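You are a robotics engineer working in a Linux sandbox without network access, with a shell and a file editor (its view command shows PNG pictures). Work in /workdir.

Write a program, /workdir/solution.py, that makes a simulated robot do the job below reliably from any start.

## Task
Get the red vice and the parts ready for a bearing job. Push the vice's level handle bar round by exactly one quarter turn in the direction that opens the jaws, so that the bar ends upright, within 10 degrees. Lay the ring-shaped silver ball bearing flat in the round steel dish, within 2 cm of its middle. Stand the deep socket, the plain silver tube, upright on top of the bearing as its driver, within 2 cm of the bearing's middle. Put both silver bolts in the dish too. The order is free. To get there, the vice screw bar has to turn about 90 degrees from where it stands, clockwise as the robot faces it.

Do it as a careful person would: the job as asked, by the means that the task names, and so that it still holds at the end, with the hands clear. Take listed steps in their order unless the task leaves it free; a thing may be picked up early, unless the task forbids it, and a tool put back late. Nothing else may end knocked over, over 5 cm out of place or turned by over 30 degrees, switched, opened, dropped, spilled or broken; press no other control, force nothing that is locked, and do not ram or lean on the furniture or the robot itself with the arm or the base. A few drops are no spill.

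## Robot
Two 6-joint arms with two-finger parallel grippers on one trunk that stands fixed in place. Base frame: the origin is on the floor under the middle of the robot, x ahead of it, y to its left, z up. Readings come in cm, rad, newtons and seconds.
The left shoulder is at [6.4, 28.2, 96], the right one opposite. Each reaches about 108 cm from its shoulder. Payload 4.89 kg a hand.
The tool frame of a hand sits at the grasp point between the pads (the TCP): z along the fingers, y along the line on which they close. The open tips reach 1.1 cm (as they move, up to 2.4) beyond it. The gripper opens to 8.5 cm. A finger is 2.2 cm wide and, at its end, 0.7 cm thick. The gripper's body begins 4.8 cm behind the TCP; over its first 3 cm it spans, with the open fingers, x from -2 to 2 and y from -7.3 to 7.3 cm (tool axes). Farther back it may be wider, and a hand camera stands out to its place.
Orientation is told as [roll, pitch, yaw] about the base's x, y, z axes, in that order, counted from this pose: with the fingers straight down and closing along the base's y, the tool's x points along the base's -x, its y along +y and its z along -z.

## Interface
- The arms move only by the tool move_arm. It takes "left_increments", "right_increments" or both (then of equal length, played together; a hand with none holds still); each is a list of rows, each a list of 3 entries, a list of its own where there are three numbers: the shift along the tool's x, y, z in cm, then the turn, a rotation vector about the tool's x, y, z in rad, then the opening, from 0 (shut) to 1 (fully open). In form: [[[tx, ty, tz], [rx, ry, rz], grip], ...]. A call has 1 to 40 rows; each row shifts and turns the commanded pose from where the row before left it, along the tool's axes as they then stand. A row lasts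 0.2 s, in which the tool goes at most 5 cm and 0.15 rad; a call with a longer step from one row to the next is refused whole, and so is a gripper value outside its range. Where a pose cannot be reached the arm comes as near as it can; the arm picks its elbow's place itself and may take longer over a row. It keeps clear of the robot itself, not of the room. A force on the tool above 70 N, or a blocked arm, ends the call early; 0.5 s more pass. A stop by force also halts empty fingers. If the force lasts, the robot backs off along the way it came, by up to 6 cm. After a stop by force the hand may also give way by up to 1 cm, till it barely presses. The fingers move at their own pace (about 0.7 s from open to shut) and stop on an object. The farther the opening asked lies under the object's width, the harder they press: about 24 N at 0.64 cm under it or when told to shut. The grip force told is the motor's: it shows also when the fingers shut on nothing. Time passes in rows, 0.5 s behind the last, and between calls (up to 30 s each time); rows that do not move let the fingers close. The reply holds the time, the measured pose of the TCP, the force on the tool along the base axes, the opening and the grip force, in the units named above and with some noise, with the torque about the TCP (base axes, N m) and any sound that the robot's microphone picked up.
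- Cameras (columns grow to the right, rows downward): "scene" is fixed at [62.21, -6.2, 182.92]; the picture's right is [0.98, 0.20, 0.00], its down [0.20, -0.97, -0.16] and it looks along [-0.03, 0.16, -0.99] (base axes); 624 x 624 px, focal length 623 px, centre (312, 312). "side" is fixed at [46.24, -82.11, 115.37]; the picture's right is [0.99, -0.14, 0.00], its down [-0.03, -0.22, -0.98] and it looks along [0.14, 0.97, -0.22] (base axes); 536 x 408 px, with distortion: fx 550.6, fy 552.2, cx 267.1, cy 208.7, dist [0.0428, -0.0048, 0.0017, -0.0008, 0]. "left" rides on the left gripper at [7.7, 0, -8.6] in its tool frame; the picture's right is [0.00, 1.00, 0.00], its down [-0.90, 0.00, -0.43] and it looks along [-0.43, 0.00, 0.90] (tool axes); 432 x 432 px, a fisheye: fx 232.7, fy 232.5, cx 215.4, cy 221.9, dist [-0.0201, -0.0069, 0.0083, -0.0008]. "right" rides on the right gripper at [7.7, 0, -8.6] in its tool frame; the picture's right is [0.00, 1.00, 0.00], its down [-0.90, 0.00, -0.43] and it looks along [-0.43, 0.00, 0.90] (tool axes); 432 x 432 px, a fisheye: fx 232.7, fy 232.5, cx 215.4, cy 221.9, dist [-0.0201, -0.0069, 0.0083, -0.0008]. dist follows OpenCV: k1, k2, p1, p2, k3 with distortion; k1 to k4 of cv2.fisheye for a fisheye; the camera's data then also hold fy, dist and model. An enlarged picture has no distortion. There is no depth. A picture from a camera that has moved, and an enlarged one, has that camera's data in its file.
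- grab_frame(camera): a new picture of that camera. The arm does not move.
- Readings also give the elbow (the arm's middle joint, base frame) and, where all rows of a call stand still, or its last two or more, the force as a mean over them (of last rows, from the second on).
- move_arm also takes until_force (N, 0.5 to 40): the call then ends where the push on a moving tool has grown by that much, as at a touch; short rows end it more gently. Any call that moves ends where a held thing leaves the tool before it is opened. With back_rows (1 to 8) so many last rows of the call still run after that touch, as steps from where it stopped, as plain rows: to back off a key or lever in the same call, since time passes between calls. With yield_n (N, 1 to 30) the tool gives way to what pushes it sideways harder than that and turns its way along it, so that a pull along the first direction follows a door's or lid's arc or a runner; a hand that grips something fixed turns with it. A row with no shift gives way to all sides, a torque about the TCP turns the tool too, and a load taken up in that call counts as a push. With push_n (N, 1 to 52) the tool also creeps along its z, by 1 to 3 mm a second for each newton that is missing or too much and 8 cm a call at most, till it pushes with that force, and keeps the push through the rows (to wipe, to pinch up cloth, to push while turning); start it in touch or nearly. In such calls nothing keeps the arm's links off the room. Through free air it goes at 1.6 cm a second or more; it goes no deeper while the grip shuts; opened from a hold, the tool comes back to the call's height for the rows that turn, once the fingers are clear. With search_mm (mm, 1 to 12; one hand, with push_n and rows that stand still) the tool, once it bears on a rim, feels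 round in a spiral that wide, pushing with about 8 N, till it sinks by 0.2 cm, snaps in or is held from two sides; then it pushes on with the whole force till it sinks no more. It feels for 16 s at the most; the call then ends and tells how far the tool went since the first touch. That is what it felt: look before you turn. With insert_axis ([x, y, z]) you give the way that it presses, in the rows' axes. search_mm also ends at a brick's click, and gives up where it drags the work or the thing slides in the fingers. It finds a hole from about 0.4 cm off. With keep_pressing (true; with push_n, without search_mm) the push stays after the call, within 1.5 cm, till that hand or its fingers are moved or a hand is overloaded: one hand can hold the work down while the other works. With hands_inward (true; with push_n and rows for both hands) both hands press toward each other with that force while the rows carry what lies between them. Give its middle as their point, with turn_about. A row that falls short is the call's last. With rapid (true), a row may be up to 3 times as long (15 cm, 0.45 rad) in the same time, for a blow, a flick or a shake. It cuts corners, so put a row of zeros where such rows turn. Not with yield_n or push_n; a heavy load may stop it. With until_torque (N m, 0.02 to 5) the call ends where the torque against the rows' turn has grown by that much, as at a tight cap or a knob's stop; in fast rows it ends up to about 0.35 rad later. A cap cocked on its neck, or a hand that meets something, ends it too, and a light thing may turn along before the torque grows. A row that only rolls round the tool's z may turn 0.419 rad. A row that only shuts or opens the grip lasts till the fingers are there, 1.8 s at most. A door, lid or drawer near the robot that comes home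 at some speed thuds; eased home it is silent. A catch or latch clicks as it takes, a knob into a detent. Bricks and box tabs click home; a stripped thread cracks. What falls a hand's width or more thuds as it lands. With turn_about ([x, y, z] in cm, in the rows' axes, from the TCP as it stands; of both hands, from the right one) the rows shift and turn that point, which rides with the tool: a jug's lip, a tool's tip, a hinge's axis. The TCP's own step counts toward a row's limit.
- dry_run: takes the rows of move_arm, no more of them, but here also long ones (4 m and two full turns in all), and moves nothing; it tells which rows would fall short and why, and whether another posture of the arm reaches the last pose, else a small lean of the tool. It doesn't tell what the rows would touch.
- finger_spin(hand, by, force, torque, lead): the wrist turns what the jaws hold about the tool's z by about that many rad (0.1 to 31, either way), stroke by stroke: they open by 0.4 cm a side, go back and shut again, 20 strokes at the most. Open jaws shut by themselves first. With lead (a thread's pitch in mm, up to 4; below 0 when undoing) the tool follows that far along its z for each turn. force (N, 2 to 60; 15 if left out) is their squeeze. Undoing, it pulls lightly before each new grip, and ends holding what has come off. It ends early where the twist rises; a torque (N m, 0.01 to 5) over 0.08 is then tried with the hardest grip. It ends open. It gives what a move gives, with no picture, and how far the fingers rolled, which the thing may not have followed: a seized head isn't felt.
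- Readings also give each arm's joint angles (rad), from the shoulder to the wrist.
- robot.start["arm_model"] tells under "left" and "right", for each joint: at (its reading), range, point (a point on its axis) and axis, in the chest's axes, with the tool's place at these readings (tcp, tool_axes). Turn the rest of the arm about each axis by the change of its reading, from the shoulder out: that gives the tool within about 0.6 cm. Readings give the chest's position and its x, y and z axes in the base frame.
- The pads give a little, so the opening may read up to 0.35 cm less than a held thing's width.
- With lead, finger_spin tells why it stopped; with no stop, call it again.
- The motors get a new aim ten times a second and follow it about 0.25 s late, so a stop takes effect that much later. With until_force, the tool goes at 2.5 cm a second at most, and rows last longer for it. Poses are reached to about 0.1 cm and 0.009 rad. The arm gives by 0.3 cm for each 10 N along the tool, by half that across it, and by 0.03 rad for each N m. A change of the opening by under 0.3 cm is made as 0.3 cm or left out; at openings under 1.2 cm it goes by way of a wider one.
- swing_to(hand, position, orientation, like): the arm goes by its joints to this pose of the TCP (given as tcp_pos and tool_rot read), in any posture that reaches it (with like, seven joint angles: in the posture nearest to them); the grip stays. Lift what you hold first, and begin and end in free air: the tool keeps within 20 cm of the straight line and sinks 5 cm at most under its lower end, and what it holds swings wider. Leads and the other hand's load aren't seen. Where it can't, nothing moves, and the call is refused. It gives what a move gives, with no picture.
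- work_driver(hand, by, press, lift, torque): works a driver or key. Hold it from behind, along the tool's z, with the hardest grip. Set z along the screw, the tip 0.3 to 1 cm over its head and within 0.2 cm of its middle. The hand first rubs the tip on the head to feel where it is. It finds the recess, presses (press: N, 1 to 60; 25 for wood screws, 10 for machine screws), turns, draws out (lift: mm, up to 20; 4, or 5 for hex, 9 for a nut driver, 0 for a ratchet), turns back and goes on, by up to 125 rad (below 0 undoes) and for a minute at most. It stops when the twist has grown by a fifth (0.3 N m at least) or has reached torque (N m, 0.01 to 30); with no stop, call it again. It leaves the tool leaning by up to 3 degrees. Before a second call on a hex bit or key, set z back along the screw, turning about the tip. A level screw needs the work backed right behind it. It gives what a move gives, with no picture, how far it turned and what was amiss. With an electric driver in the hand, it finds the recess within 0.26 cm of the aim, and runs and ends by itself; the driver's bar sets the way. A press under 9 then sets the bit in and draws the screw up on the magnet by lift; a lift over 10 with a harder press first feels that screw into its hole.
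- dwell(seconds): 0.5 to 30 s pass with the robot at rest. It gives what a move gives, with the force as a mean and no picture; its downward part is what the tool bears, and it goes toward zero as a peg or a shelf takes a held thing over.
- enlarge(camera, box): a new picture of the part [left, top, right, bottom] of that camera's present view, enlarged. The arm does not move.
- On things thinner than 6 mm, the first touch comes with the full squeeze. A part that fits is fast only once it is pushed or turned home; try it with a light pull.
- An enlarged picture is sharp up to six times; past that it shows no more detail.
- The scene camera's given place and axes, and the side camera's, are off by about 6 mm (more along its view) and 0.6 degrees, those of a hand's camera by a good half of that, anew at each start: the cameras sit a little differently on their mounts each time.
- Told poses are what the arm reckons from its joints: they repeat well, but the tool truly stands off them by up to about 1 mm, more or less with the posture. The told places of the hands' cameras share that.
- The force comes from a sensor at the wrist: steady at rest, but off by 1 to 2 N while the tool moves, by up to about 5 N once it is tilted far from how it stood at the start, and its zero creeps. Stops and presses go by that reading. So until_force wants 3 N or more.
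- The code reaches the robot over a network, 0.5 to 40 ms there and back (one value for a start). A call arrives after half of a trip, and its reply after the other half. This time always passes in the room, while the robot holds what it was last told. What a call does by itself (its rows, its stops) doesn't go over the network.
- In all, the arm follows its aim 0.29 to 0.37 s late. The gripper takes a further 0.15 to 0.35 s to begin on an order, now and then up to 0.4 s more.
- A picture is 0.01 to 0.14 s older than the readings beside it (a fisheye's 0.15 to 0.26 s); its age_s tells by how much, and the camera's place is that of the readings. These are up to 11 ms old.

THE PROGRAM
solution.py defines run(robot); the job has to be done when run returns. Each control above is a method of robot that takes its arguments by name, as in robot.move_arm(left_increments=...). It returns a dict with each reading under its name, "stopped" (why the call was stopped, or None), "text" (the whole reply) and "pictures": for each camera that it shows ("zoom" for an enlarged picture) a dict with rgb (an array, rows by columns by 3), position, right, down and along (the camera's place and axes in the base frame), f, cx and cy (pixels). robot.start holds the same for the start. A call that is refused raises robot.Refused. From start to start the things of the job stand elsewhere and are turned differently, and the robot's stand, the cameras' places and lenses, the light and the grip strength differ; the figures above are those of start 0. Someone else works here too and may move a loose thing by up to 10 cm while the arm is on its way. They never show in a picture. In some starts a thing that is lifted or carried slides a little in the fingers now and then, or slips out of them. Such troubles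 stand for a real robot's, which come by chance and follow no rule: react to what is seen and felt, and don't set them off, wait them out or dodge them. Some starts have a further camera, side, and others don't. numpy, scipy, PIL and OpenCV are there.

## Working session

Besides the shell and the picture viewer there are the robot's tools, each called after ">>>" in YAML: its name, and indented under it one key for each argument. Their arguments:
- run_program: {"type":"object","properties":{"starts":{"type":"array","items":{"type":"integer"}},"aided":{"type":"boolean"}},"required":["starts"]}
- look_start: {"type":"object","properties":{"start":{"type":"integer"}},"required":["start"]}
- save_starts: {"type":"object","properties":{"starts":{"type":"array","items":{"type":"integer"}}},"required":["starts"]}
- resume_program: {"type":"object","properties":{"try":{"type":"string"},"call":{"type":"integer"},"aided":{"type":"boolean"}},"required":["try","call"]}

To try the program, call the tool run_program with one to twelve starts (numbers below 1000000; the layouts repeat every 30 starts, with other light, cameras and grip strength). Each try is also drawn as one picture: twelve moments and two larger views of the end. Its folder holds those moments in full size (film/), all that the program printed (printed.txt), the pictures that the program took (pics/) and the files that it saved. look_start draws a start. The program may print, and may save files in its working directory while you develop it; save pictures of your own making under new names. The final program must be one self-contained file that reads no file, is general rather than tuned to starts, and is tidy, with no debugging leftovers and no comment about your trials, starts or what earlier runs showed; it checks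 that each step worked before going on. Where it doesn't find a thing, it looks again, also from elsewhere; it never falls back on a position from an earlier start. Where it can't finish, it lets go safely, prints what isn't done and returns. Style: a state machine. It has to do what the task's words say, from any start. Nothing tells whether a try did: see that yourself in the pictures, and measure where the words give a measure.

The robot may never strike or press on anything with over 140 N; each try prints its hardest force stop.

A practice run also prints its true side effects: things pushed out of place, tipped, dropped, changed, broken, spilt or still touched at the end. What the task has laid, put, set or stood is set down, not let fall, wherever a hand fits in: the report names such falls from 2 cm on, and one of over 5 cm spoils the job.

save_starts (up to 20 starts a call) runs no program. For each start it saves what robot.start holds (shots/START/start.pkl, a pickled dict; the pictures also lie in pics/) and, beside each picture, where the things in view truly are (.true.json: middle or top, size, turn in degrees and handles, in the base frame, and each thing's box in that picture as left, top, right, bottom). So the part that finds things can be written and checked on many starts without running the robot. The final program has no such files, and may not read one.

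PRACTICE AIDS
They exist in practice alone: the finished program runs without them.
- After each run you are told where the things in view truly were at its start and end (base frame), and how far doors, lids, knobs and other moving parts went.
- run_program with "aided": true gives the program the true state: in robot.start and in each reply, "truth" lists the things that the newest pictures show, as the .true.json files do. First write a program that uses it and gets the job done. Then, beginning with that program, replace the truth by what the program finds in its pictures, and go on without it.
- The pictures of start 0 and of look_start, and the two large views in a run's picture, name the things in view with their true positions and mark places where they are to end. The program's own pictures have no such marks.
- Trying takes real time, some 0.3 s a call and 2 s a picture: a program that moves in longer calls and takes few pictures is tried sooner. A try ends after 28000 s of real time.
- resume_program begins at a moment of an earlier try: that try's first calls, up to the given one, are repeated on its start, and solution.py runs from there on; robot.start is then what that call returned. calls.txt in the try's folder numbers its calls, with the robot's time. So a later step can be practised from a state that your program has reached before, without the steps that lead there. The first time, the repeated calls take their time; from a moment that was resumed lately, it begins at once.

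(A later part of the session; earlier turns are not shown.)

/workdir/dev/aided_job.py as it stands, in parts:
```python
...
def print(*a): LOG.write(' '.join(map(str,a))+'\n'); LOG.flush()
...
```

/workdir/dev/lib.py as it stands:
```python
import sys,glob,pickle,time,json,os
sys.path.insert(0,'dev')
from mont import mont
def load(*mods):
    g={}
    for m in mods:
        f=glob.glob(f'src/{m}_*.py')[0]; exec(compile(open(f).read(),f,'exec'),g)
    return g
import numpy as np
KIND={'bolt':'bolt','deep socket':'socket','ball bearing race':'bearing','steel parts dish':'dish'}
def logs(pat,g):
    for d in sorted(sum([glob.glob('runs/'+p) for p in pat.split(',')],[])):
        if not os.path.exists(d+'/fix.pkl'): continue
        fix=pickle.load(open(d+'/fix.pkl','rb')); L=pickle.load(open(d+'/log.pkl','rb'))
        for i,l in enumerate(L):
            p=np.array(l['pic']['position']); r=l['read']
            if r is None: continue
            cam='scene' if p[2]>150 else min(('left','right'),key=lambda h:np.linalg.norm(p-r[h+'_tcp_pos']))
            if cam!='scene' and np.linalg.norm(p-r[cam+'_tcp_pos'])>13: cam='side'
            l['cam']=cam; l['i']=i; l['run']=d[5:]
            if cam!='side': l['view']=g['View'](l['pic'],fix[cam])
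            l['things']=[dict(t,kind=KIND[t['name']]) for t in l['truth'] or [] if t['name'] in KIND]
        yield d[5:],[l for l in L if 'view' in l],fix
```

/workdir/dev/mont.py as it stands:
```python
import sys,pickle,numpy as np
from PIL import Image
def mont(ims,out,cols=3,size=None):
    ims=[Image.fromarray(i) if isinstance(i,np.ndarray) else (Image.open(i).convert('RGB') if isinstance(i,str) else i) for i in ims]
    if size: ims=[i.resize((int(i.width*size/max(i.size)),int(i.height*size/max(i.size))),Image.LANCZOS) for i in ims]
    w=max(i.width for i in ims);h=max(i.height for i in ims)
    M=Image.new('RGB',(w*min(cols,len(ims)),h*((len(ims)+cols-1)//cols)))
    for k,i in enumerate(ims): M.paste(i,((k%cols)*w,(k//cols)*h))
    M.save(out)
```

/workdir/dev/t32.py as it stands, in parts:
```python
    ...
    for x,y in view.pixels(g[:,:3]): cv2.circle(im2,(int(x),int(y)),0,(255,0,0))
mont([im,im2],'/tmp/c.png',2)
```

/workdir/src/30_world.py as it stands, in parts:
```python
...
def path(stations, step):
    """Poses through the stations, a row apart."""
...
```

>>> run_program:
  starts: [20,21,22,23,24,25,26,27,28,29]

```text
start 20: the program ran to its end; ended at 549 s after 283 calls; force stops 0; side effects: none; picture: runs/022_start20/film.png
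truly, at the start (base frame, cm): vice screw bar middle [55.0, 12.0, 84.6], turned to 0.0 degrees (shut 0.0, open 200.0); ball bearing race middle [88.0, 3.3, 80.6], turned -26.0 degrees; steel parts dish middle [90.3, 32.0, 82.1], turned 133.0 degrees; deep socket middle [74.5, -0.9, 83.0], turned -5.0 degrees; bolt middle [88.0, -20.5, 80.9], turned 167.0 degrees; bolt middle [82.4, 7.2, 80.9], turned 77.0 degrees; bench grinder plug middle [64.9, 29.5, 88.5], turned 90.0 degrees; vice jaw middle [62.5, 12.0, 87.0], slid to 0.0 (shut 0.0, open 8.0); bench grinder cord middle [71.3, 33.9, 81.2]; bench grinder wheels middle [83.0, 50.0, 92.5], turned to 0.0 degrees (shut 0.0, open 180.0)
truly, at the end (base frame, cm): vice screw bar middle [54.8, 12.0, 84.6], turned to 90.0 degrees (shut 0.0, open 200.0); ball bearing race middle [90.5, 32.3, 82.0], turned 136.0 degrees; steel parts dish middle [90.3, 32.0, 82.1], turned 133.0 degrees; deep socket middle [90.4, 32.4, 85.6], turned 78.0 degrees; bolt middle [93.5, 33.8, 82.3], turned -71.0 degrees; bolt middle [86.6, 32.1, 82.3], turned 104.0 degrees; bench grinder plug middle [64.9, 29.5, 88.5], turned 90.0 degrees; bench grinder cord middle [71.3, 33.9, 81.2]; bench grinder wheels middle [83.0, 50.0, 92.5], turned to 0.0 degrees (shut 0.0, open 180.0); vice jaw middle [62.3, 12.0, 87.0], slid to 0.15 (shut 0.0, open 8.0)
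truly, parts that move: vice screw bar turns from 0 (shut) to 200 (open) degrees: 0 at the start, 0 to 90 on the way, 90 at the end; vice jaw slides from 0 (shut) to 80 (open) mm: 0 at the start, 0 to 1.5 on the way, 1.5 at the end; bench grinder wheels turns from 0 (shut) to 180 (open) degrees: 0 at the start, 0 to 0 on the way, 0 at the end; shop scale tare button slides from 0 (shut) to 2 (open) mm: -0 at the start, -0 to -0 on the way, -0 at the end
The job is done.

start 21: the program ran to its end; ended at 364 s after 210 calls; force stops 0; side effects: none; picture: runs/022_start21/film.png
truly, at the start (base frame, cm): vice screw bar middle [55.0, 7.0, 84.6], turned to 0.0 degrees (shut 0.0, open 200.0); ball bearing race middle [90.0, -27.4, 80.6], turned 26.0 degrees; steel parts dish middle [89.5, -10.5, 82.1], turned -179.0 degrees; deep socket middle [62.3, -8.1, 83.0], turned 140.0 degrees; bolt middle [75.8, -27.7, 80.9], turned -41.0 degrees; bolt middle [61.9, -19.3, 80.9], turned 67.0 degrees; vice jaw middle [62.5, 7.0, 87.0], slid to 0.0 (shut 0.0, open 8.0); bench grinder plug middle [64.8, 24.5, 88.5], turned 90.0 degrees; bench grinder cord middle [71.3, 28.9, 81.2]
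truly, at the end (base frame, cm): vice screw bar middle [54.8, 7.0, 84.6], turned to 91.0 degrees (shut 0.0, open 200.0); ball bearing race middle [89.6, -10.5, 82.0], turned 56.0 degrees; steel parts dish middle [89.5, -10.5, 82.1], turned -179.0 degrees; deep socket middle [89.5, -10.6, 85.6], turned 141.0 degrees; bolt middle [92.1, -8.0, 82.3], turned -45.0 degrees; bolt middle [87.5, -13.6, 82.3], turned -31.0 degrees; bench grinder plug middle [64.8, 24.5, 88.5], turned 90.0 degrees; bench grinder wheels middle [83.0, 45.0, 92.5], turned to 0.0 degrees (shut 0.0, open 180.0); bench grinder cord middle [71.3, 28.9, 81.2]
truly, parts that move: vice screw bar turns from 0 (shut) to 200 (open) degrees: 0 at the start, 0 to 91 on the way, 91 at the end; vice jaw slides from 0 (shut) to 80 (open) mm: 0 at the start, 0 to 1.5 on the way, 1.5 at the end; bench grinder wheels turns from 0 (shut) to 180 (open) degrees: 0 at the start, 0 to 0 on the way, 0 at the end; shop scale tare button slides from 0 (shut) to 2 (open) mm: -0 at the start, -0 to -0 on the way, -0 at the end
The job is done.

start 22: the program ran to its end; ended at 301 s after 295 calls; force stops 0; side effects: none; picture: runs/022_start22/film.png
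truly, at the start (base frame, cm): vice screw bar middle [50.9, -26.9, 84.6], turned to 0.0 degrees (shut 0.0, open 200.0); ball bearing race middle [48.9, -61.8, 80.6], turned -136.0 degrees; steel parts dish middle [89.6, -41.6, 82.1], turned -148.0 degrees; deep socket middle [58.7, -64.8, 83.0], turned 19.0 degrees; bolt middle [63.9, -58.7, 80.9], turned -68.0 degrees; bolt middle [36.7, -58.2, 80.9], turned 133.0 degrees; bench grinder plug middle [70.2, -21.5, 88.5], turned 45.0 degrees; vice jaw middle [56.2, -32.1, 87.0], slid to 0.0 (shut 0.0, open 8.0); bench grinder cord middle [77.9, -22.9, 81.2]
truly, at the end (base frame, cm): vice screw bar middle [50.9, -26.9, 84.6], turned to 0.0 degrees (shut 0.0, open 200.0); ball bearing race middle [48.9, -61.8, 80.6], turned -136.0 degrees; steel parts dish middle [89.6, -41.6, 82.1], turned -148.0 degrees; deep socket middle [58.7, -64.8, 83.0], turned 19.0 degrees; bolt middle [63.9, -58.7, 80.9], turned -68.0 degrees; bolt middle [36.7, -58.2, 80.9], turned 133.0 degrees; vice jaw middle [56.2, -32.1, 87.0], slid to 0.0 (shut 0.0, open 8.0); bench grinder plug middle [70.2, -21.5, 88.5], turned 45.0 degrees
truly, parts that move: vice screw bar turns from 0 (shut) to 200 (open) degrees: 0 at the start, 0 to 0 on the way, 0 at the end; vice jaw slides from 0 (shut) to 80 (open) mm: 0 at the start, 0 to 0 on the way, 0 at the end; bench grinder wheels turns from 0 (shut) to 180 (open) degrees: 0 at the start, 0 to 0 on the way, 0 at the end; shop scale tare button slides from 0 (shut) to 2 (open) mm: -0 at the start, -0 to -0 on the way, -0 at the end
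Not done: the vice's bar upright; both bolts in the dish; the bearing in the middle of the dish; the socket upright on the bearing.

start 23: the program ran to its end; ended at 297 s after 181 calls; force stops 0; side effects: none; picture: runs/022_start23/film.png
truly, at the start (base frame, cm): vice screw bar middle [72.0, 15.0, 84.6], turned to 0.0 degrees (shut 0.0, open 200.0); ball bearing race middle [68.7, -6.9, 80.6], turned -175.0 degrees; steel parts dish middle [80.3, -17.6, 82.1], turned -93.0 degrees; deep socket middle [51.8, 0.6, 83.0], turned -162.0 degrees; bolt middle [33.9, -21.5, 80.9], turned 51.0 degrees; bolt middle [45.2, 1.4, 80.9], turned -167.0 degrees; shop scale tare button middle [64.9, -39.0, 86.4], slid to -0.0 (shut 0.0, open 0.2); shop scale middle [50.5, -45.0, 101.0], turned 90.0 degrees; vice jaw middle [72.0, 7.6, 87.0], slid to 0.0 (shut 0.0, open 8.0); charger power key middle [61.5, -70.2, 91.5], slid to -0.0 (shut 0.0, open 0.2); pine block middle [87.0, -51.0, 81.7], turned 106.0 degrees; bench grinder plug middle [89.5, 5.2, 88.5], turned 0.0 degrees; sanding block middle [76.5, -69.0, 81.5], turned 140.0 degrees; battery charger middle [60.0, -75.0, 86.3], turned 90.0 degrees; charger fan middle [60.0, -78.8, 91.8], turned to -0.0 degrees (shut 0.0, open 360.0)
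truly, at the end (base frame, cm): vice screw bar middle [72.0, 15.0, 84.6], turned to 0.0 degrees (shut 0.0, open 200.0); ball bearing race middle [68.7, -6.9, 80.6], turned -175.0 degrees; steel parts dish middle [80.3, -17.6, 82.1], turned -93.0 degrees; deep socket middle [51.8, 0.6, 83.0], turned -162.0 degrees; bolt middle [33.9, -21.5, 80.9], turned 51.0 degrees; bolt middle [45.2, 1.4, 80.9], turned -167.0 degrees; shop scale middle [50.7, -45.1, 101.0], turned 90.0 degrees; shop scale tare button middle [65.0, -39.1, 86.4], slid to -0.0 (shut 0.0, open 0.2); charger power key middle [61.5, -70.2, 91.5], slid to -0.0 (shut 0.0, open 0.2); battery charger plug middle [35.4, -73.0, 88.5], turned 90.0 degrees; charger fan middle [60.0, -78.8, 91.8], turned to -0.0 degrees (shut 0.0, open 360.0); battery charger middle [60.0, -75.0, 86.3], turned 90.0 degrees
truly, parts that move: vice screw bar turns from 0 (shut) to 200 (open) degrees: 0 at the start, 0 to 0 on the way, 0 at the end; shop scale tare button slides from 0 (shut) to 2 (open) mm: -0 at the start, -0 to -0 on the way, -0 at the end; vice jaw slides from 0 (shut) to 80 (open) mm: 0 at the start, 0 to 0 on the way, 0 at the end; charger power key slides from 0 (shut) to 2 (open) mm: -0 at the start, -0 to -0 on the way, -0 at the end; charger fan turns from 0 (shut) to 360 (open) degrees: -0 at the start, -0 to -0 on the way, -0 at the end; bench grinder wheels turns from 0 (shut) to 180 (open) degrees: 0 at the start, 0 to 0 on the way, 0 at the end
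Not done: the vice's bar upright; both bolts in the dish; the bearing in the middle of the dish; the socket upright on the bearing.

start 24: the program ran to its end; ended at 1821 s after 1331 calls; force stops 0; side effects: none; picture: runs/022_start24/film.png
truly, at the start (base frame, cm): vice screw bar middle [55.0, 12.0, 84.6], turned to 0.0 degrees (shut 0.0, open 200.0); ball bearing race middle [84.3, -1.2, 80.6], turned -66.0 degrees; steel parts dish middle [91.6, 27.7, 82.1], turned 159.0 degrees; deep socket middle [61.9, -19.2, 83.0], turned 0.0 degrees; bolt middle [81.2, -26.0, 80.9], turned -65.0 degrees; bolt middle [87.9, -13.6, 80.9], turned -100.0 degrees; bench grinder plug middle [64.9, 29.5, 88.5], turned 90.0 degrees; bench grinder wheels middle [83.0, 50.0, 92.5], turned to 0.0 degrees (shut 0.0, open 180.0); bench grinder cord middle [71.3, 33.9, 81.2]; vice jaw middle [62.5, 12.0, 87.0], slid to 0.0 (shut 0.0, open 8.0)
truly, at the end (base frame, cm): vice screw bar middle [54.8, 12.0, 84.6], turned to 91.6 degrees (shut 0.0, open 200.0); ball bearing race middle [91.5, 27.7, 82.0], turned 0.0 degrees; steel parts dish middle [91.6, 27.7, 82.1], turned 159.0 degrees; deep socket middle [91.2, 27.7, 85.6], turned -15.0 degrees; bolt middle [89.5, 31.2, 82.3], turned 37.0 degrees; bolt middle [89.1, 25.1, 82.3], turned 135.0 degrees; bench grinder plug middle [64.9, 29.5, 88.5], turned 90.0 degrees; bench grinder cord middle [71.3, 33.8, 81.2]; bench grinder wheels middle [83.0, 50.0, 92.5], turned to 0.0 degrees (shut 0.0, open 180.0); vice jaw middle [62.3, 12.0, 87.0], slid to 0.15 (shut 0.0, open 8.0)
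truly, parts that move: vice screw bar turns from 0 (shut) to 200 (open) degrees: 0 at the start, 0 to 91.6 on the way, 91.6 at the end; bench grinder wheels turns from 0 (shut) to 180 (open) degrees: 0 at the start, 0 to 0 on the way, 0 at the end; vice jaw slides from 0 (shut) to 80 (open) mm: 0 at the start, 0 to 1.5 on the way, 1.5 at the end; shop scale tare button slides from 0 (shut) to 2 (open) mm: -0 at the start, -0 to -0 on the way, -0 at the end
The job is done.

start 25: the program ran to its end; ended at 472 s after 236 calls; force stops 0; side effects: none; picture: runs/022_start25/film.png
truly, at the start (base frame, cm): vice screw bar middle [55.0, 17.0, 84.6], turned to 0.0 degrees (shut 0.0, open 200.0); ball bearing race middle [94.1, 12.9, 80.6], turned -88.0 degrees; steel parts dish middle [90.3, 28.4, 82.1], turned -47.0 degrees; deep socket middle [74.0, 5.2, 83.0], turned 74.0 degrees; bolt middle [84.4, -19.2, 80.9], turned -37.0 degrees; bolt middle [83.1, -7.6, 80.9], turned 122.0 degrees; bench grinder plug middle [64.9, 34.5, 88.5], turned 90.0 degrees; vice jaw middle [62.5, 17.0, 87.0], slid to 0.0 (shut 0.0, open 8.0); bench grinder cord middle [71.3, 38.9, 81.2]; bench grinder wheels middle [83.0, 55.0, 92.5], turned to 0.0 degrees (shut 0.0, open 180.0)
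truly, at the end (base frame, cm): vice screw bar middle [54.8, 17.0, 84.6], turned to 89.5 degrees (shut 0.0, open 200.0); ball bearing race middle [90.3, 28.3, 82.0], turned 2.0 degrees; steel parts dish middle [90.3, 28.4, 82.1], turned -47.0 degrees; deep socket middle [90.3, 28.4, 85.6], turned 89.0 degrees; bolt middle [88.5, 25.0, 82.3], turned -30.0 degrees; bolt middle [92.4, 32.8, 82.1], turned 145.0 degrees; bench grinder plug middle [64.9, 34.5, 88.5], turned 90.0 degrees; vice jaw middle [62.3, 17.0, 87.0], slid to 0.15 (shut 0.0, open 8.0); bench grinder cord middle [71.3, 38.9, 81.2]; bench grinder wheels middle [83.0, 55.0, 92.5], turned to 0.0 degrees (shut 0.0, open 180.0)
truly, parts that move: vice screw bar turns from 0 (shut) to 200 (open) degrees: 0 at the start, 0 to 89.5 on the way, 89.5 at the end; vice jaw slides from 0 (shut) to 80 (open) mm: 0 at the start, 0 to 1.5 on the way, 1.5 at the end; bench grinder wheels turns from 0 (shut) to 180 (open) degrees: 0 at the start, 0 to 0 on the way, 0 at the end; shop scale tare button slides from 0 (shut) to 2 (open) mm: -0 at the start, -0 to -0 on the way, -0 at the end
The job is done.

start 26: the program ran to its end; ended at 340 s after 172 calls; force stops 0; side effects: none; picture: runs/022_start26/film.png
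truly, at the start (base frame, cm): vice screw bar middle [55.0, 17.0, 84.6], turned to 0.0 degrees (shut 0.0, open 200.0); ball bearing race middle [93.3, 2.0, 80.6], turned 155.0 degrees; steel parts dish middle [88.8, 20.4, 82.1], turned 104.0 degrees; deep socket middle [87.2, -9.5, 83.0], turned 157.0 degrees; bolt middle [70.5, -13.6, 80.9], turned -50.0 degrees; bolt middle [61.3, -5.8, 80.9], turned -88.0 degrees; bench grinder plug middle [64.9, 34.5, 88.5], turned 90.0 degrees; vice jaw middle [62.5, 17.0, 87.0], slid to 0.0 (shut 0.0, open 8.0); bench grinder cord middle [71.3, 38.9, 81.2]; bench grinder wheels middle [83.0, 55.0, 92.5], turned to 0.0 degrees (shut 0.0, open 180.0)
truly, at the end (base frame, cm): vice screw bar middle [54.8, 17.0, 84.6], turned to 92.0 degrees (shut 0.0, open 200.0); ball bearing race middle [88.9, 20.5, 82.0], turned -161.0 degrees; steel parts dish middle [88.8, 20.4, 82.1], turned 104.0 degrees; deep socket middle [88.8, 20.6, 85.6], turned 158.0 degrees; bolt middle [92.4, 21.4, 82.3], turned -75.0 degrees; bolt middle [85.4, 19.6, 82.3], turned -77.0 degrees; bench grinder plug middle [64.9, 34.5, 88.5], turned 90.0 degrees; vice jaw middle [62.3, 17.0, 87.0], slid to 0.15 (shut 0.0, open 8.0); bench grinder cord middle [71.3, 38.9, 81.2]; bench grinder wheels middle [83.0, 55.0, 92.5], turned to 0.0 degrees (shut 0.0, open 180.0)
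truly, parts that move: vice screw bar turns from 0 (shut) to 200 (open) degrees: 0 at the start, 0 to 92 on the way, 92 at the end; vice jaw slides from 0 (shut) to 80 (open) mm: 0 at the start, 0 to 1.5 on the way, 1.5 at the end; bench grinder wheels turns from 0 (shut) to 180 (open) degrees: 0 at the start, 0 to 0 on the way, 0 at the end; shop scale tare button slides from 0 (shut) to 2 (open) mm: -0 at the start, -0 to -0 on the way, -0 at the end
The job is done.

start 27: the program ran to its end; ended at 345 s after 166 calls; force stops 0; side effects: none; picture: runs/022_start27/film.png
truly, at the start (base frame, cm): vice screw bar middle [55.0, 12.0, 84.6], turned to 0.0 degrees (shut 0.0, open 200.0); ball bearing race middle [69.0, -5.5, 80.6], turned 17.0 degrees; steel parts dish middle [95.4, 27.3, 82.1], turned 95.0 degrees; deep socket middle [80.9, -25.1, 83.0], turned -172.0 degrees; bolt middle [78.7, 6.0, 80.9], turned 85.0 degrees; bolt middle [75.7, -18.6, 80.9], turned -53.0 degrees; bench grinder plug middle [64.9, 29.5, 88.5], turned 90.0 degrees; vice jaw middle [62.5, 12.0, 87.0], slid to 0.0 (shut 0.0, open 8.0); bench grinder cord middle [71.3, 33.9, 81.2]; bench grinder wheels middle [83.0, 50.0, 92.5], turned to 0.0 degrees (shut 0.0, open 180.0)
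truly, at the end (base frame, cm): vice screw bar middle [54.8, 12.0, 84.6], turned to 89.9 degrees (shut 0.0, open 200.0); ball bearing race middle [95.4, 27.2, 82.0], turned 107.0 degrees; steel parts dish middle [95.4, 27.3, 82.1], turned 95.0 degrees; deep socket middle [95.4, 27.3, 85.6], turned -97.0 degrees; bolt middle [96.7, 31.6, 82.3], turned 164.0 degrees; bolt middle [94.2, 23.7, 82.3], turned -30.0 degrees; bench grinder plug middle [64.9, 29.5, 88.5], turned 90.0 degrees; bench grinder cord middle [71.3, 33.9, 81.2]; bench grinder wheels middle [83.0, 50.0, 92.5], turned to 0.0 degrees (shut 0.0, open 180.0); vice jaw middle [62.3, 12.0, 87.0], slid to 0.15 (shut 0.0, open 8.0)
truly, parts that move: vice screw bar turns from 0 (shut) to 200 (open) degrees: 0 at the start, 0 to 89.9 on the way, 89.9 at the end; vice jaw slides from 0 (shut) to 80 (open) mm: 0 at the start, 0 to 1.5 on the way, 1.5 at the end; bench grinder wheels turns from 0 (shut) to 180 (open) degrees: 0 at the start, 0 to 0 on the way, 0 at the end; shop scale tare button slides from 0 (shut) to 2 (open) mm: -0 at the start, -0 to -0 on the way, -0 at the end
The job is done.

start 28: the program ran to its end; ended at 3686 s after 2871 calls; force stops 0; side effects: bolt was dropped, not set down; bolt was let fall 6 cm into its place; picture: runs/022_start28/film.png
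truly, at the start (base frame, cm): vice screw bar middle [55.0, 17.0, 84.6], turned to 0.0 degrees (shut 0.0, open 200.0); ball bearing race middle [87.3, -16.9, 80.6], turned -109.0 degrees; steel parts dish middle [82.9, 18.7, 82.1], turned -99.0 degrees; deep socket middle [72.5, -1.5, 83.0], turned -133.0 degrees; bolt middle [90.1, 0.8, 80.9], turned 26.0 degrees; bolt middle [79.4, 4.3, 80.9], turned -1.0 degrees; vice jaw middle [62.5, 17.0, 87.0], slid to 0.0 (shut 0.0, open 8.0); bench grinder plug middle [64.9, 34.5, 88.5], turned 90.0 degrees; bench grinder cord middle [71.3, 38.9, 81.2]
truly, at the end (base frame, cm): vice screw bar middle [54.8, 17.0, 84.6], turned to 90.6 degrees (shut 0.0, open 200.0); ball bearing race middle [83.2, 18.6, 82.0], turned 27.0 degrees; steel parts dish middle [82.9, 18.7, 82.1], turned -99.0 degrees; deep socket middle [83.2, 18.5, 85.6], turned -177.0 degrees; bolt middle [85.7, 11.9, 80.6], turned 16.0 degrees; bolt middle [82.0, 22.0, 82.3], turned 15.0 degrees; bench grinder plug middle [64.9, 34.5, 88.5], turned 90.0 degrees; vice jaw middle [62.3, 17.0, 87.0], slid to 0.15 (shut 0.0, open 8.0); bench grinder cord middle [71.3, 38.9, 81.2]; bench grinder wheels middle [83.0, 55.0, 92.5], turned to 0.0 degrees (shut 0.0, open 180.0)
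truly, parts that move: vice screw bar turns from 0 (shut) to 200 (open) degrees: 0 at the start, 0 to 90.6 on the way, 90.6 at the end; vice jaw slides from 0 (shut) to 80 (open) mm: 0 at the start, 0 to 1.5 on the way, 1.5 at the end; bench grinder wheels turns from 0 (shut) to 180 (open) degrees: 0 at the start, 0 to 0 on the way, 0 at the end; shop scale tare button slides from 0 (shut) to 2 (open) mm: -0 at the start, -0 to -0 on the way, -0 at the end
Not done: both bolts in the dish.

start 29: the program ran to its end; ended at 361 s after 203 calls; force stops 0; side effects: none; picture: runs/022_start29/film.png
truly, at the start (base frame, cm): vice screw bar middle [55.0, 17.0, 84.6], turned to 0.0 degrees (shut 0.0, open 200.0); ball bearing race middle [67.3, -10.9, 80.6], turned 35.0 degrees; steel parts dish middle [83.2, 16.9, 82.1], turned -23.0 degrees; deep socket middle [86.1, 1.6, 83.0], turned -123.0 degrees; bolt middle [86.6, -9.3, 80.9], turned 69.0 degrees; bolt middle [81.2, -19.9, 80.9], turned -170.0 degrees; vice jaw middle [62.5, 17.0, 87.0], slid to 0.0 (shut 0.0, open 8.0); bench grinder plug middle [64.9, 34.5, 88.5], turned 90.0 degrees; bench grinder cord middle [71.3, 38.9, 81.2]
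truly, at the end (base frame, cm): vice screw bar middle [54.8, 17.0, 84.6], turned to 90.1 degrees (shut 0.0, open 200.0); ball bearing race middle [83.3, 16.9, 82.0], turned 19.0 degrees; steel parts dish middle [83.2, 16.9, 82.1], turned -23.0 degrees; deep socket middle [83.5, 16.9, 85.6], turned -124.0 degrees; bolt middle [85.2, 13.8, 82.3], turned 33.0 degrees; bolt middle [82.3, 20.7, 82.3], turned -161.0 degrees; bench grinder plug middle [64.9, 34.5, 88.5], turned 90.0 degrees; vice jaw middle [62.3, 17.0, 87.0], slid to 0.15 (shut 0.0, open 8.0); bench grinder cord middle [71.3, 38.9, 81.2]; bench grinder wheels middle [83.0, 55.0, 92.5], turned to 0.0 degrees (shut 0.0, open 180.0)
truly, parts that move: vice screw bar turns from 0 (shut) to 200 (open) degrees: 0 at the start, 0 to 90.1 on the way, 90.1 at the end; vice jaw slides from 0 (shut) to 80 (open) mm: 0 at the start, 0 to 1.5 on the way, 1.5 at the end; bench grinder wheels turns from 0 (shut) to 180 (open) degrees: 0 at the start, 0 to 0 on the way, 0 at the end; shop scale tare button slides from 0 (shut) to 2 (open) mm: -0 at the start, -0 to -0 on the way, -0 at the end
The job is done.
```

View /workdir/runs/022_start22/film.png

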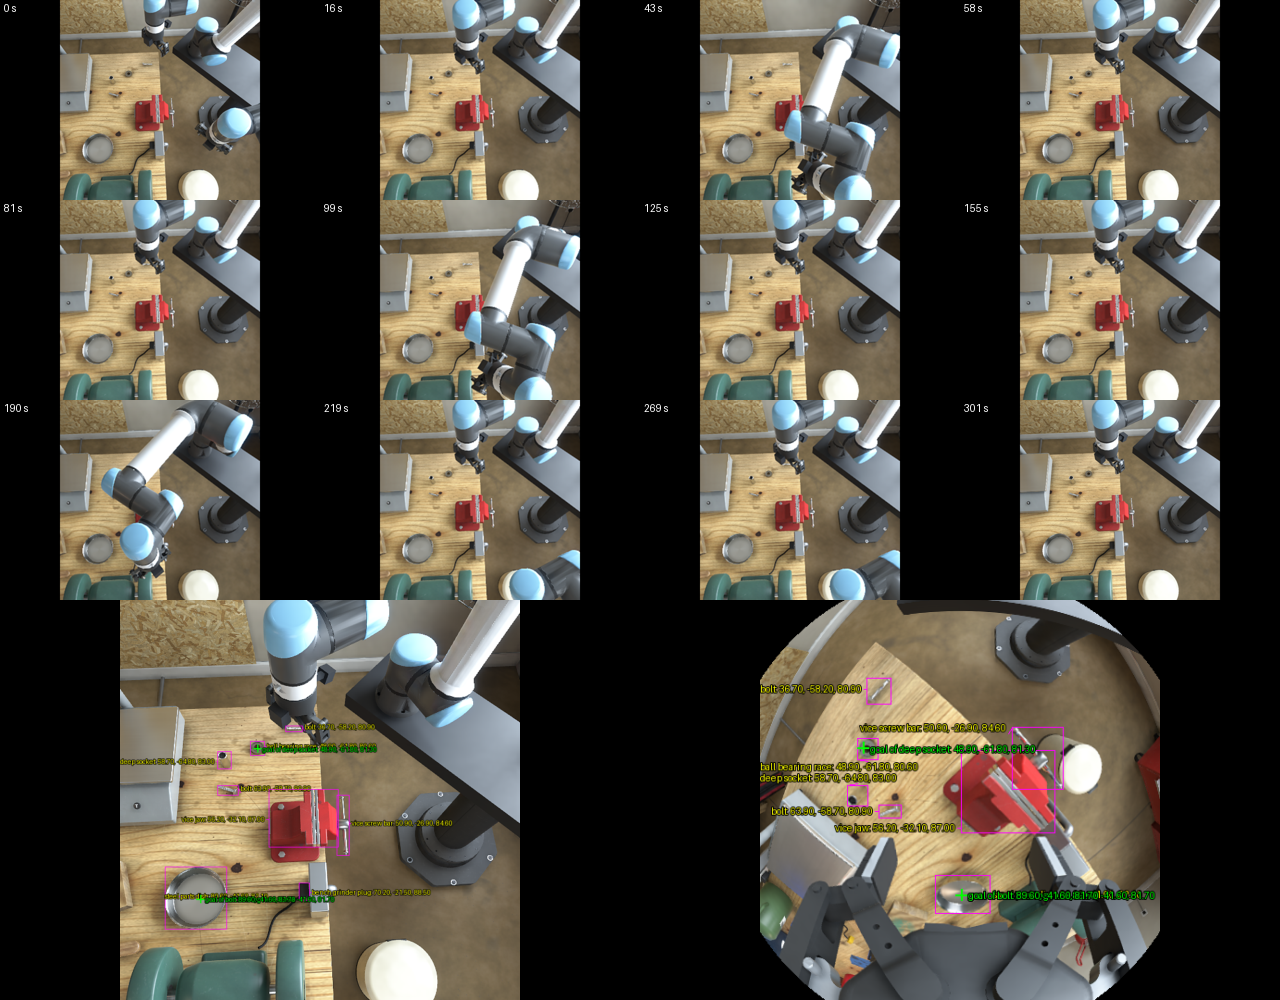

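View /workdir/runs/022_start23/film.png

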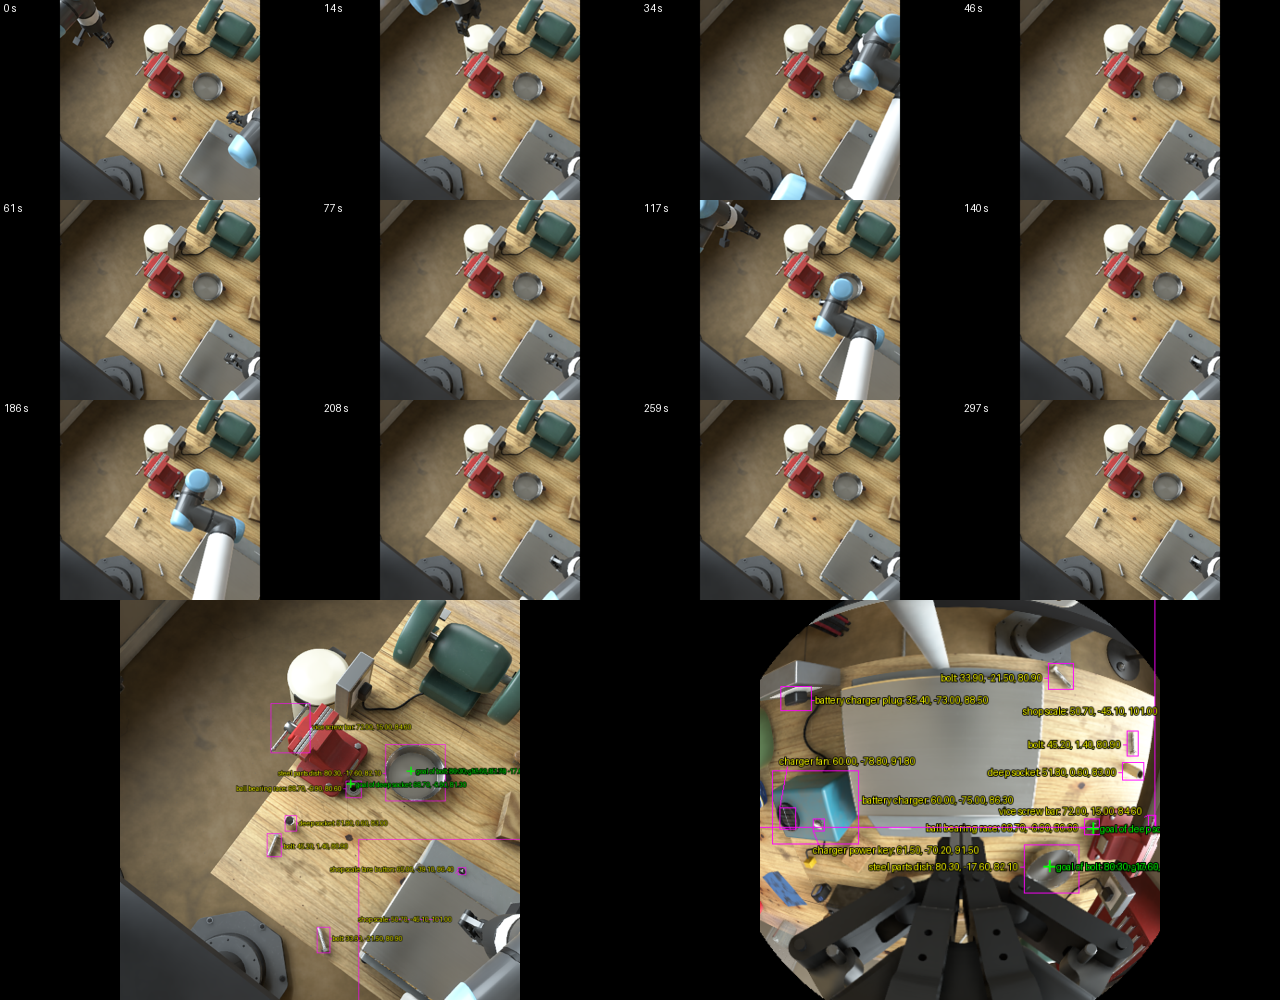

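View /workdir/runs/022_start28/film.png

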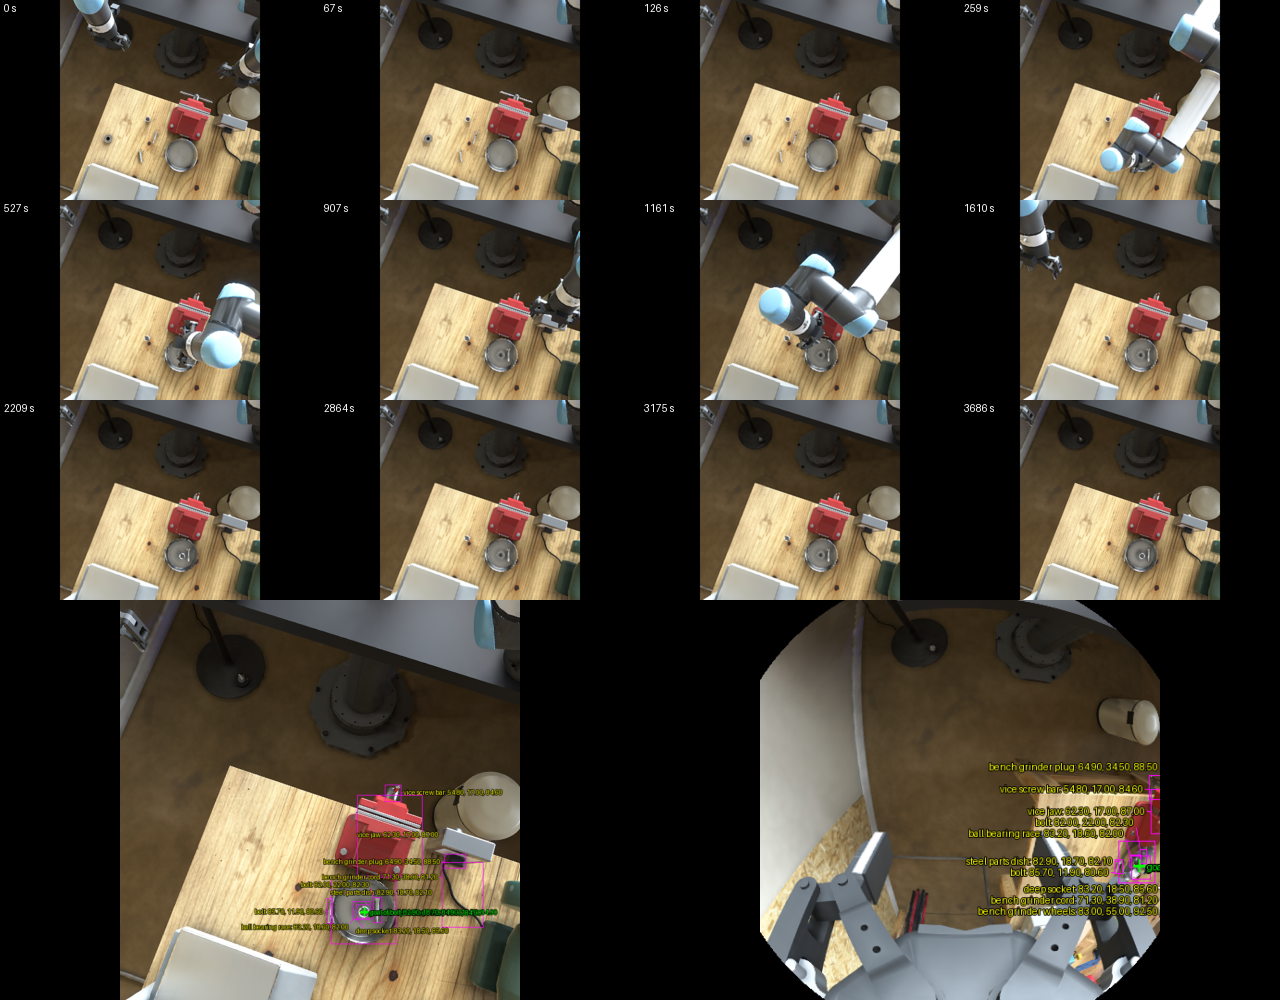

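```bash
cd /workdir; ls runs/022_start28 ; ls runs/022_start28/pics | wc -l; ls runs/022_start24/pics | wc -l; ls runs/022_start28/pics | head -8; cat runs/022_start22/printed.txt; df -h . | tail -1
```

```text
calls.txt
film
film.png
pics
printed.txt
solution.py
4734
2084
000_left.json
000_left.png
000_right.json
000_right.png
000_scene.json
000_scene.png
000_side.json
000_side.png
Not done: the vice's bar upright; both bolts in the dish; the bearing in the middle of the dish; the socket upright on the bearing.
/dev/vda        252G   19G   63G  24% /
```

```bash
cd /workdir && ls runs/022_start28/pics | sed -n 1,200p | grep png | tr '\n' ' ' | cut -c1-3000; echo; sed -n 60,190p runs/022_start28/calls.txt | tr '\n' ';' | cut -c1-4000; cat runs/022_start28/pics/$(ls runs/022_start28/pics | grep zoom.json | head -1) | head -c 900
```

```text
000_left.png 000_right.png 000_scene.png 000_side.png 006_scene.png 009_left.png 012_left.png 015_left.png 017_left.png 023_right.png 026_right.png 029_right.png 031_right.png 035_zoom.png 036_zoom.png 037_zoom.png 038_zoom.png 039_zoom.png 040_zoom.png 041_zoom.png 043_scene.png 044_zoom.png 045_zoom.png 046_zoom.png 047_zoom.png 048_zoom.png 049_zoom.png 050_zoom.png 051_zoom.png 053_zoom.png 054_zoom.png 065_zoom.png 066_zoom.png 071_zoom.png 083_zoom.png 086_zoom.png 087_zoom.png 088_zoom.png 090_zoom.png 091_zoom.png 092_zoom.png 096_zoom.png 1000_zoom.png 1001_zoom.png 1002_zoom.png 1003_zoom.png 1004_zoom.png 1005_zoom.png 1006_zoom.png 1007_zoom.png 1010_zoom.png 1011_zoom.png 1012_zoom.png 1013_zoom.png 1014_zoom.png 1015_zoom.png 1016_zoom.png 1017_zoom.png 1018_zoom.png 1019_zoom.png 1020_zoom.png 1021_zoom.png 1025_zoom.png 1027_zoom.png 1028_zoom.png 1029_zoom.png 1030_zoom.png 1031_zoom.png 1032_zoom.png 1033_zoom.png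 1034_zoom.png 1035_zoom.png 1036_zoom.png 1037_zoom.png 1038_zoom.png 1039_zoom.png 103_zoom.png 1040_zoom.png 1041_zoom.png 1042_zoom.png 1043_zoom.png 1044_zoom.png 1045_zoom.png 1049_zoom.png 1050_zoom.png 1051_zoom.png 1052_zoom.png 1053_zoom.png 1054_zoom.png 1055_zoom.png 1056_zoom.png 1057_zoom.png 1058_zoom.png 1059_zoom.png 1060_zoom.png 1061_zoom.png 1063_zoom.png 1064_zoom.png 1065_zoom.png 1066_zoom.png 

60 105.6 s move_arm;61 112.0 s move_arm;62 113.5 s move_arm;63 115.1 s move_arm;64 117.0 s move_arm;65 119.2 s move_arm;66 119.2 s enlarge;67 121.7 s move_arm;68 124.7 s move_arm;69 124.7 s enlarge;70 124.9 s enlarge;71 125.7 s enlarge;72 126.4 s enlarge;73 127.0 s enlarge;74 127.6 s enlarge;75 136.9 s move_arm;76 141.9 s move_arm;77 141.9 s enlarge;78 143.3 s move_arm;79 147.3 s move_arm;80 149.2 s move_arm;81 151.1 s move_arm;82 154.5 s move_arm;83 154.5 s enlarge;84 155.9 s move_arm;85 158.0 s move_arm;86 161.8 s move_arm;87 163.6 s move_arm;88 166.1 s move_arm;89 170.3 s move_arm;90 170.3 s enlarge;91 170.6 s enlarge;92 171.3 s enlarge;93 172.0 s enlarge;94 172.6 s enlarge;95 176.1 s move_arm;96 181.1 s move_arm;97 181.1 s enlarge;98 186.2 s move_arm;99 186.2 s enlarge;100 186.4 s enlarge;101 187.1 s enlarge;102 187.7 s enlarge;103 188.4 s enlarge;104 191.4 s move_arm;105 197.7 s move_arm;106 197.7 s enlarge;107 199.1 s move_arm;108 203.1 s move_arm;109 205.0 s move_arm;110 206.8 s move_arm;111 209.0 s move_arm;112 210.5 s dwell;113 212.0 s move_arm;114 214.0 s move_arm;115 220.3 s move_arm;116 220.3 s enlarge;117 220.5 s enlarge;118 221.1 s enlarge;119 221.7 s enlarge;120 222.3 s enlarge;121 223.1 s enlarge;122 223.9 s enlarge;123 225.0 s enlarge;124 225.7 s enlarge;125 226.4 s enlarge;126 227.4 s enlarge;127 228.2 s enlarge;128 229.0 s enlarge;129 230.0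 s enlarge;130 230.9 s enlarge;131 231.8 s enlarge;132 232.6 s enlarge;133 233.6 s enlarge;134 234.5 s enlarge;135 238.2 s move_arm;136 244.1 s move_arm;137 244.1 s enlarge;138 245.4 s move_arm;139 249.5 s move_arm;140 251.5 s move_arm;141 253.4 s move_arm;142 258.8 s move_arm;143 258.8 s enlarge;144 260.2 s move_arm;145 262.3 s move_arm;146 265.5 s move_arm;147 267.3 s move_arm;148 269.8 s move_arm;149 274.8 s move_arm;150 274.8 s enlarge;151 275.0 s enlarge;152 276.0 s enlarge;153 276.7 s enlarge;154 277.1 s enlarge;155 277.9 s enlarge;156 278.8 s enlarge;157 279.6 s enlarge;158 280.6 s enlarge;159 281.3 s enlarge;160 282.2 s enlarge;161 283.1 s enlarge;162 284.1 s enlarge;163 285.2 s enlarge;164 286.2 s enlarge;165 287.2 s enlarge;166 288.0 s enlarge;167 288.8 s enlarge;168 289.5 s enlarge;169 293.8 s move_arm;170 298.7 s move_arm;171 298.7 s enlarge;172 300.0 s move_arm;173 303.8 s move_arm;174 305.9 s move_arm;175 307.9 s move_arm;176 312.2 s move_arm;177 312.2 s enlarge;178 313.6 s move_arm;179 314.9 s move_arm;180 323.6 s move_arm;181 325.3 s move_arm;182 327.1 s move_arm;183 329.6 s move_arm;184 333.9 s move_arm;185 333.9 s enlarge;186 334.0 s enlarge;187 334.8 s enlarge;188 335.5 s enlarge;189 336.2 s enlarge;190 336.9 s enlarge;
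{"position": [78.69, 6.63, 182.82], "right": [-0.3126, 0.9499, 0.0], "down": [0.9339, 0.3073, -0.1827], "along": [-0.1735, -0.0571, -0.9832], "f": 2163.2, "cx": 830.9, "cy": 248.6, "age_s": 0.038}
```

```bash
cd /workdir && cat > dev/strip.py <<'E'
import sys; sys.path.insert(0,'dev')
from lib import *
import cv2,re
from PIL import Image
r=sys.argv[1]; lo,hi=int(sys.argv[2]),int(sys.argv[3]); mode=sys.argv[4] if len(sys.argv)>4 else 'hand'
fs=sorted(glob.glob(f'runs/{r}/pics/*.png'),key=lambda f:int(os.path.basename(f).split('_')[0]))
ims=[];prev=None
for f in fs:
    n=int(os.path.basename(f).split('_')[0])
    if not lo<=n<=hi: continue
    j=json.load(open(f[:-4]+'.json')); hand=j['position'][2]<150
    run=(prev[1]+1 if prev and prev[0]==hand else 0); prev=(hand,run)
    if mode=='all' or (hand and run<2) or (not hand and run==1):
        im=cv2.resize(np.array(Image.open(f).convert('RGB')),(230,230),interpolation=cv2.INTER_AREA); cv2.putText(im,str(n),(5,20),0,.6,(255,255,0),2); ims.append(im)
print(len(ims)); mont(ims[:28],'/tmp/c.png',7)
E
python dev/strip.py 022_start28 86 330
```

```text
19
```

View /tmp/c.png

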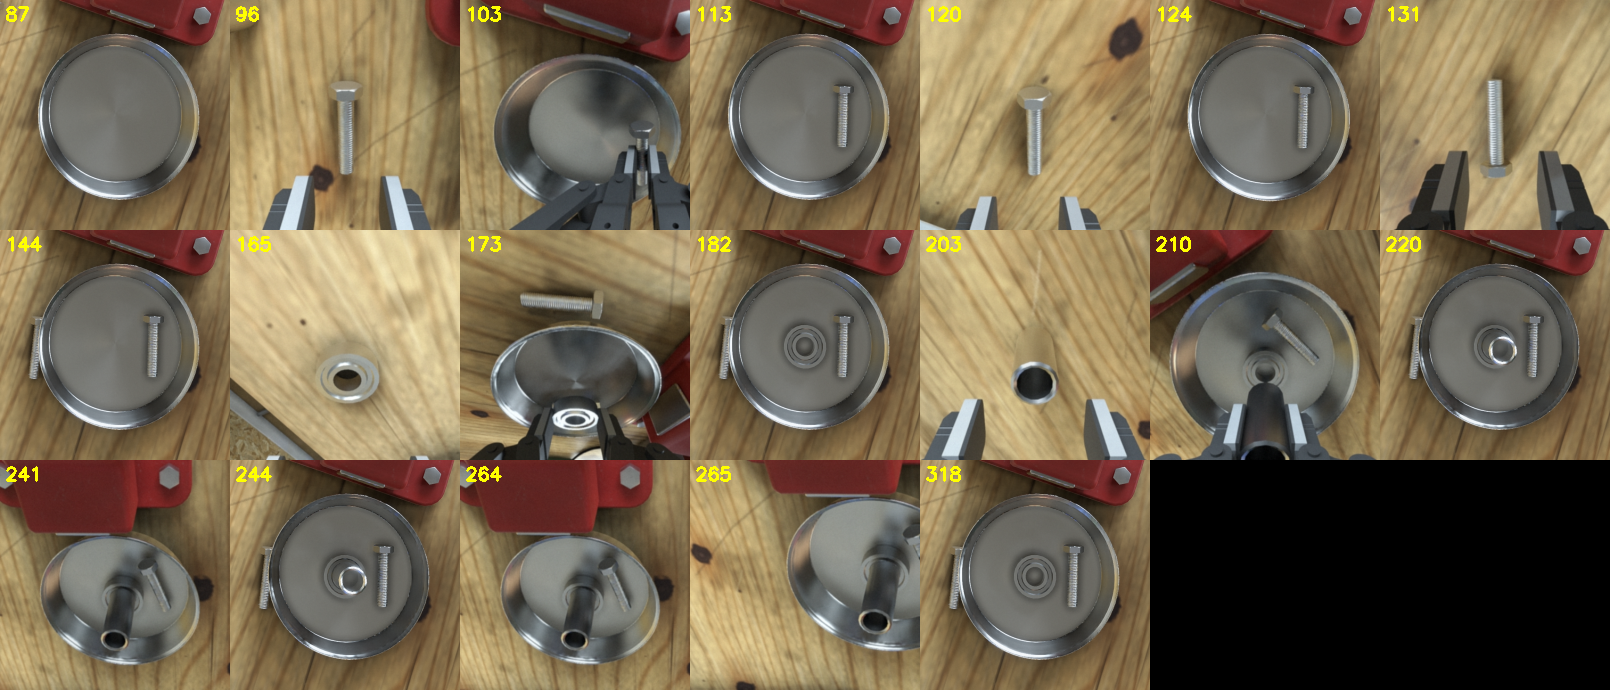

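```bash
cd /workdir && cp solution.py dev/solution_022.py && cat > solution.py <<'E'
def run(robot):
    print(robot.start["text"][:1500])
    print([ (t['name'],t['centre']) for t in robot.start.get('truth',[])])
E
grep -v '^      pic' runs/021_start106/log.txt | grep -B3 -A3 'left the tool' | cut -c1-250;  grep -v '^      pic' runs/021_start104/log.txt | grep -B3 -A3 'left the tool' | cut -c1-250
```

```text
choose>approach [123 cpu 26] left bolt[86.68, -19.61, 80.8] h-30 s0.57 DISH [85.25, -18.78, 82.83, 0.0, -0.44, -0.52] open 2.7 -> [94.4, 28.23, 84.37, 0.31, -0.44, -0.0] cost 4.5
approach>grasp [138 cpu 26] bolt[86.83, -19.46, 80.8] h-30 s0.33 | truth 
grasp>carry [147 cpu 26] w 0.96
    stop left stopped in row 28 (left hand): the held thing left the tool; the comma err [0.17, -0.07, 0.33] w 0.0 F [-0.1, 0.1, 0.8]
carry>recover [156 cpu 26] 
recover>survey [158 cpu 26] 
survey>choose [163 cpu 28] dish[95.95, 25.11] bolt[94.9, 29.11, 82.2] h9 s0.64 bearing[77.58, -12.76, 80.55] h0 s0.73 socket[83.03, -1.07, 82.95] h0 s0.80 bolt[88.78, 7.96, 80.8] h-7 s0.62
survey>choose [148 cpu 32] dish[86.32, 14.1] bearing[63.92, -13.45, 80.58] h0 s0.82 bolt[71.52, -10.4, 80.83] h80 s0.43 bolt[75.87, -2.35, 80.83] h-100 s0.55 socket[79.96, -8.95, 82.98] h0 s0.79
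choose>approach [148 cpu 37] left bolt[71.52, -10.4, 80.83] h80 s0.43 DISH [71.5, -10.56, 82.71, 0.0, 0.09, -1.75] open 2.7 -> [83.36, 13.14, 84.19, -0.21, 0.09, -1.31] cost 1.3
approach>grasp [162 cpu 37] bolt[71.42, -10.35, 80.83] h80 s0.28 | truth 
    stop left stopped in row 6 (left hand): the held thing left the tool; the comman err [-0.02, 0.0, -0.03] w 0.0 F [0.2, -0.4, -0.4]
grasp>carry [171 cpu 37] w 0.00
carry>recover [171 cpu 37] 
recover>survey [173 cpu 37] 
--
grasp>carry [217 cpu 48] w 1.00
carry>aim [220 cpu 48] 
aim>set_down [220 cpu 48] bolt[75.77, -2.25, 80.83] h-103 s0.49 | truth 
    stop left stopped in row 3 (left hand): the held thing left the tool; the comman err [-0.02, 0.0, 0.03] w 0.0 F [-0.4, -1.2, -0.1]
    stop left stopped in row 19 (left hand): TOUCH; the commanded pose now lies on t err [0.01, -0.03, 0.64] w 0.0 F [-0.4, -0.9, 1.0]
set_down>recover [228 cpu 48] 
recover>survey [230 cpu 48] 
```

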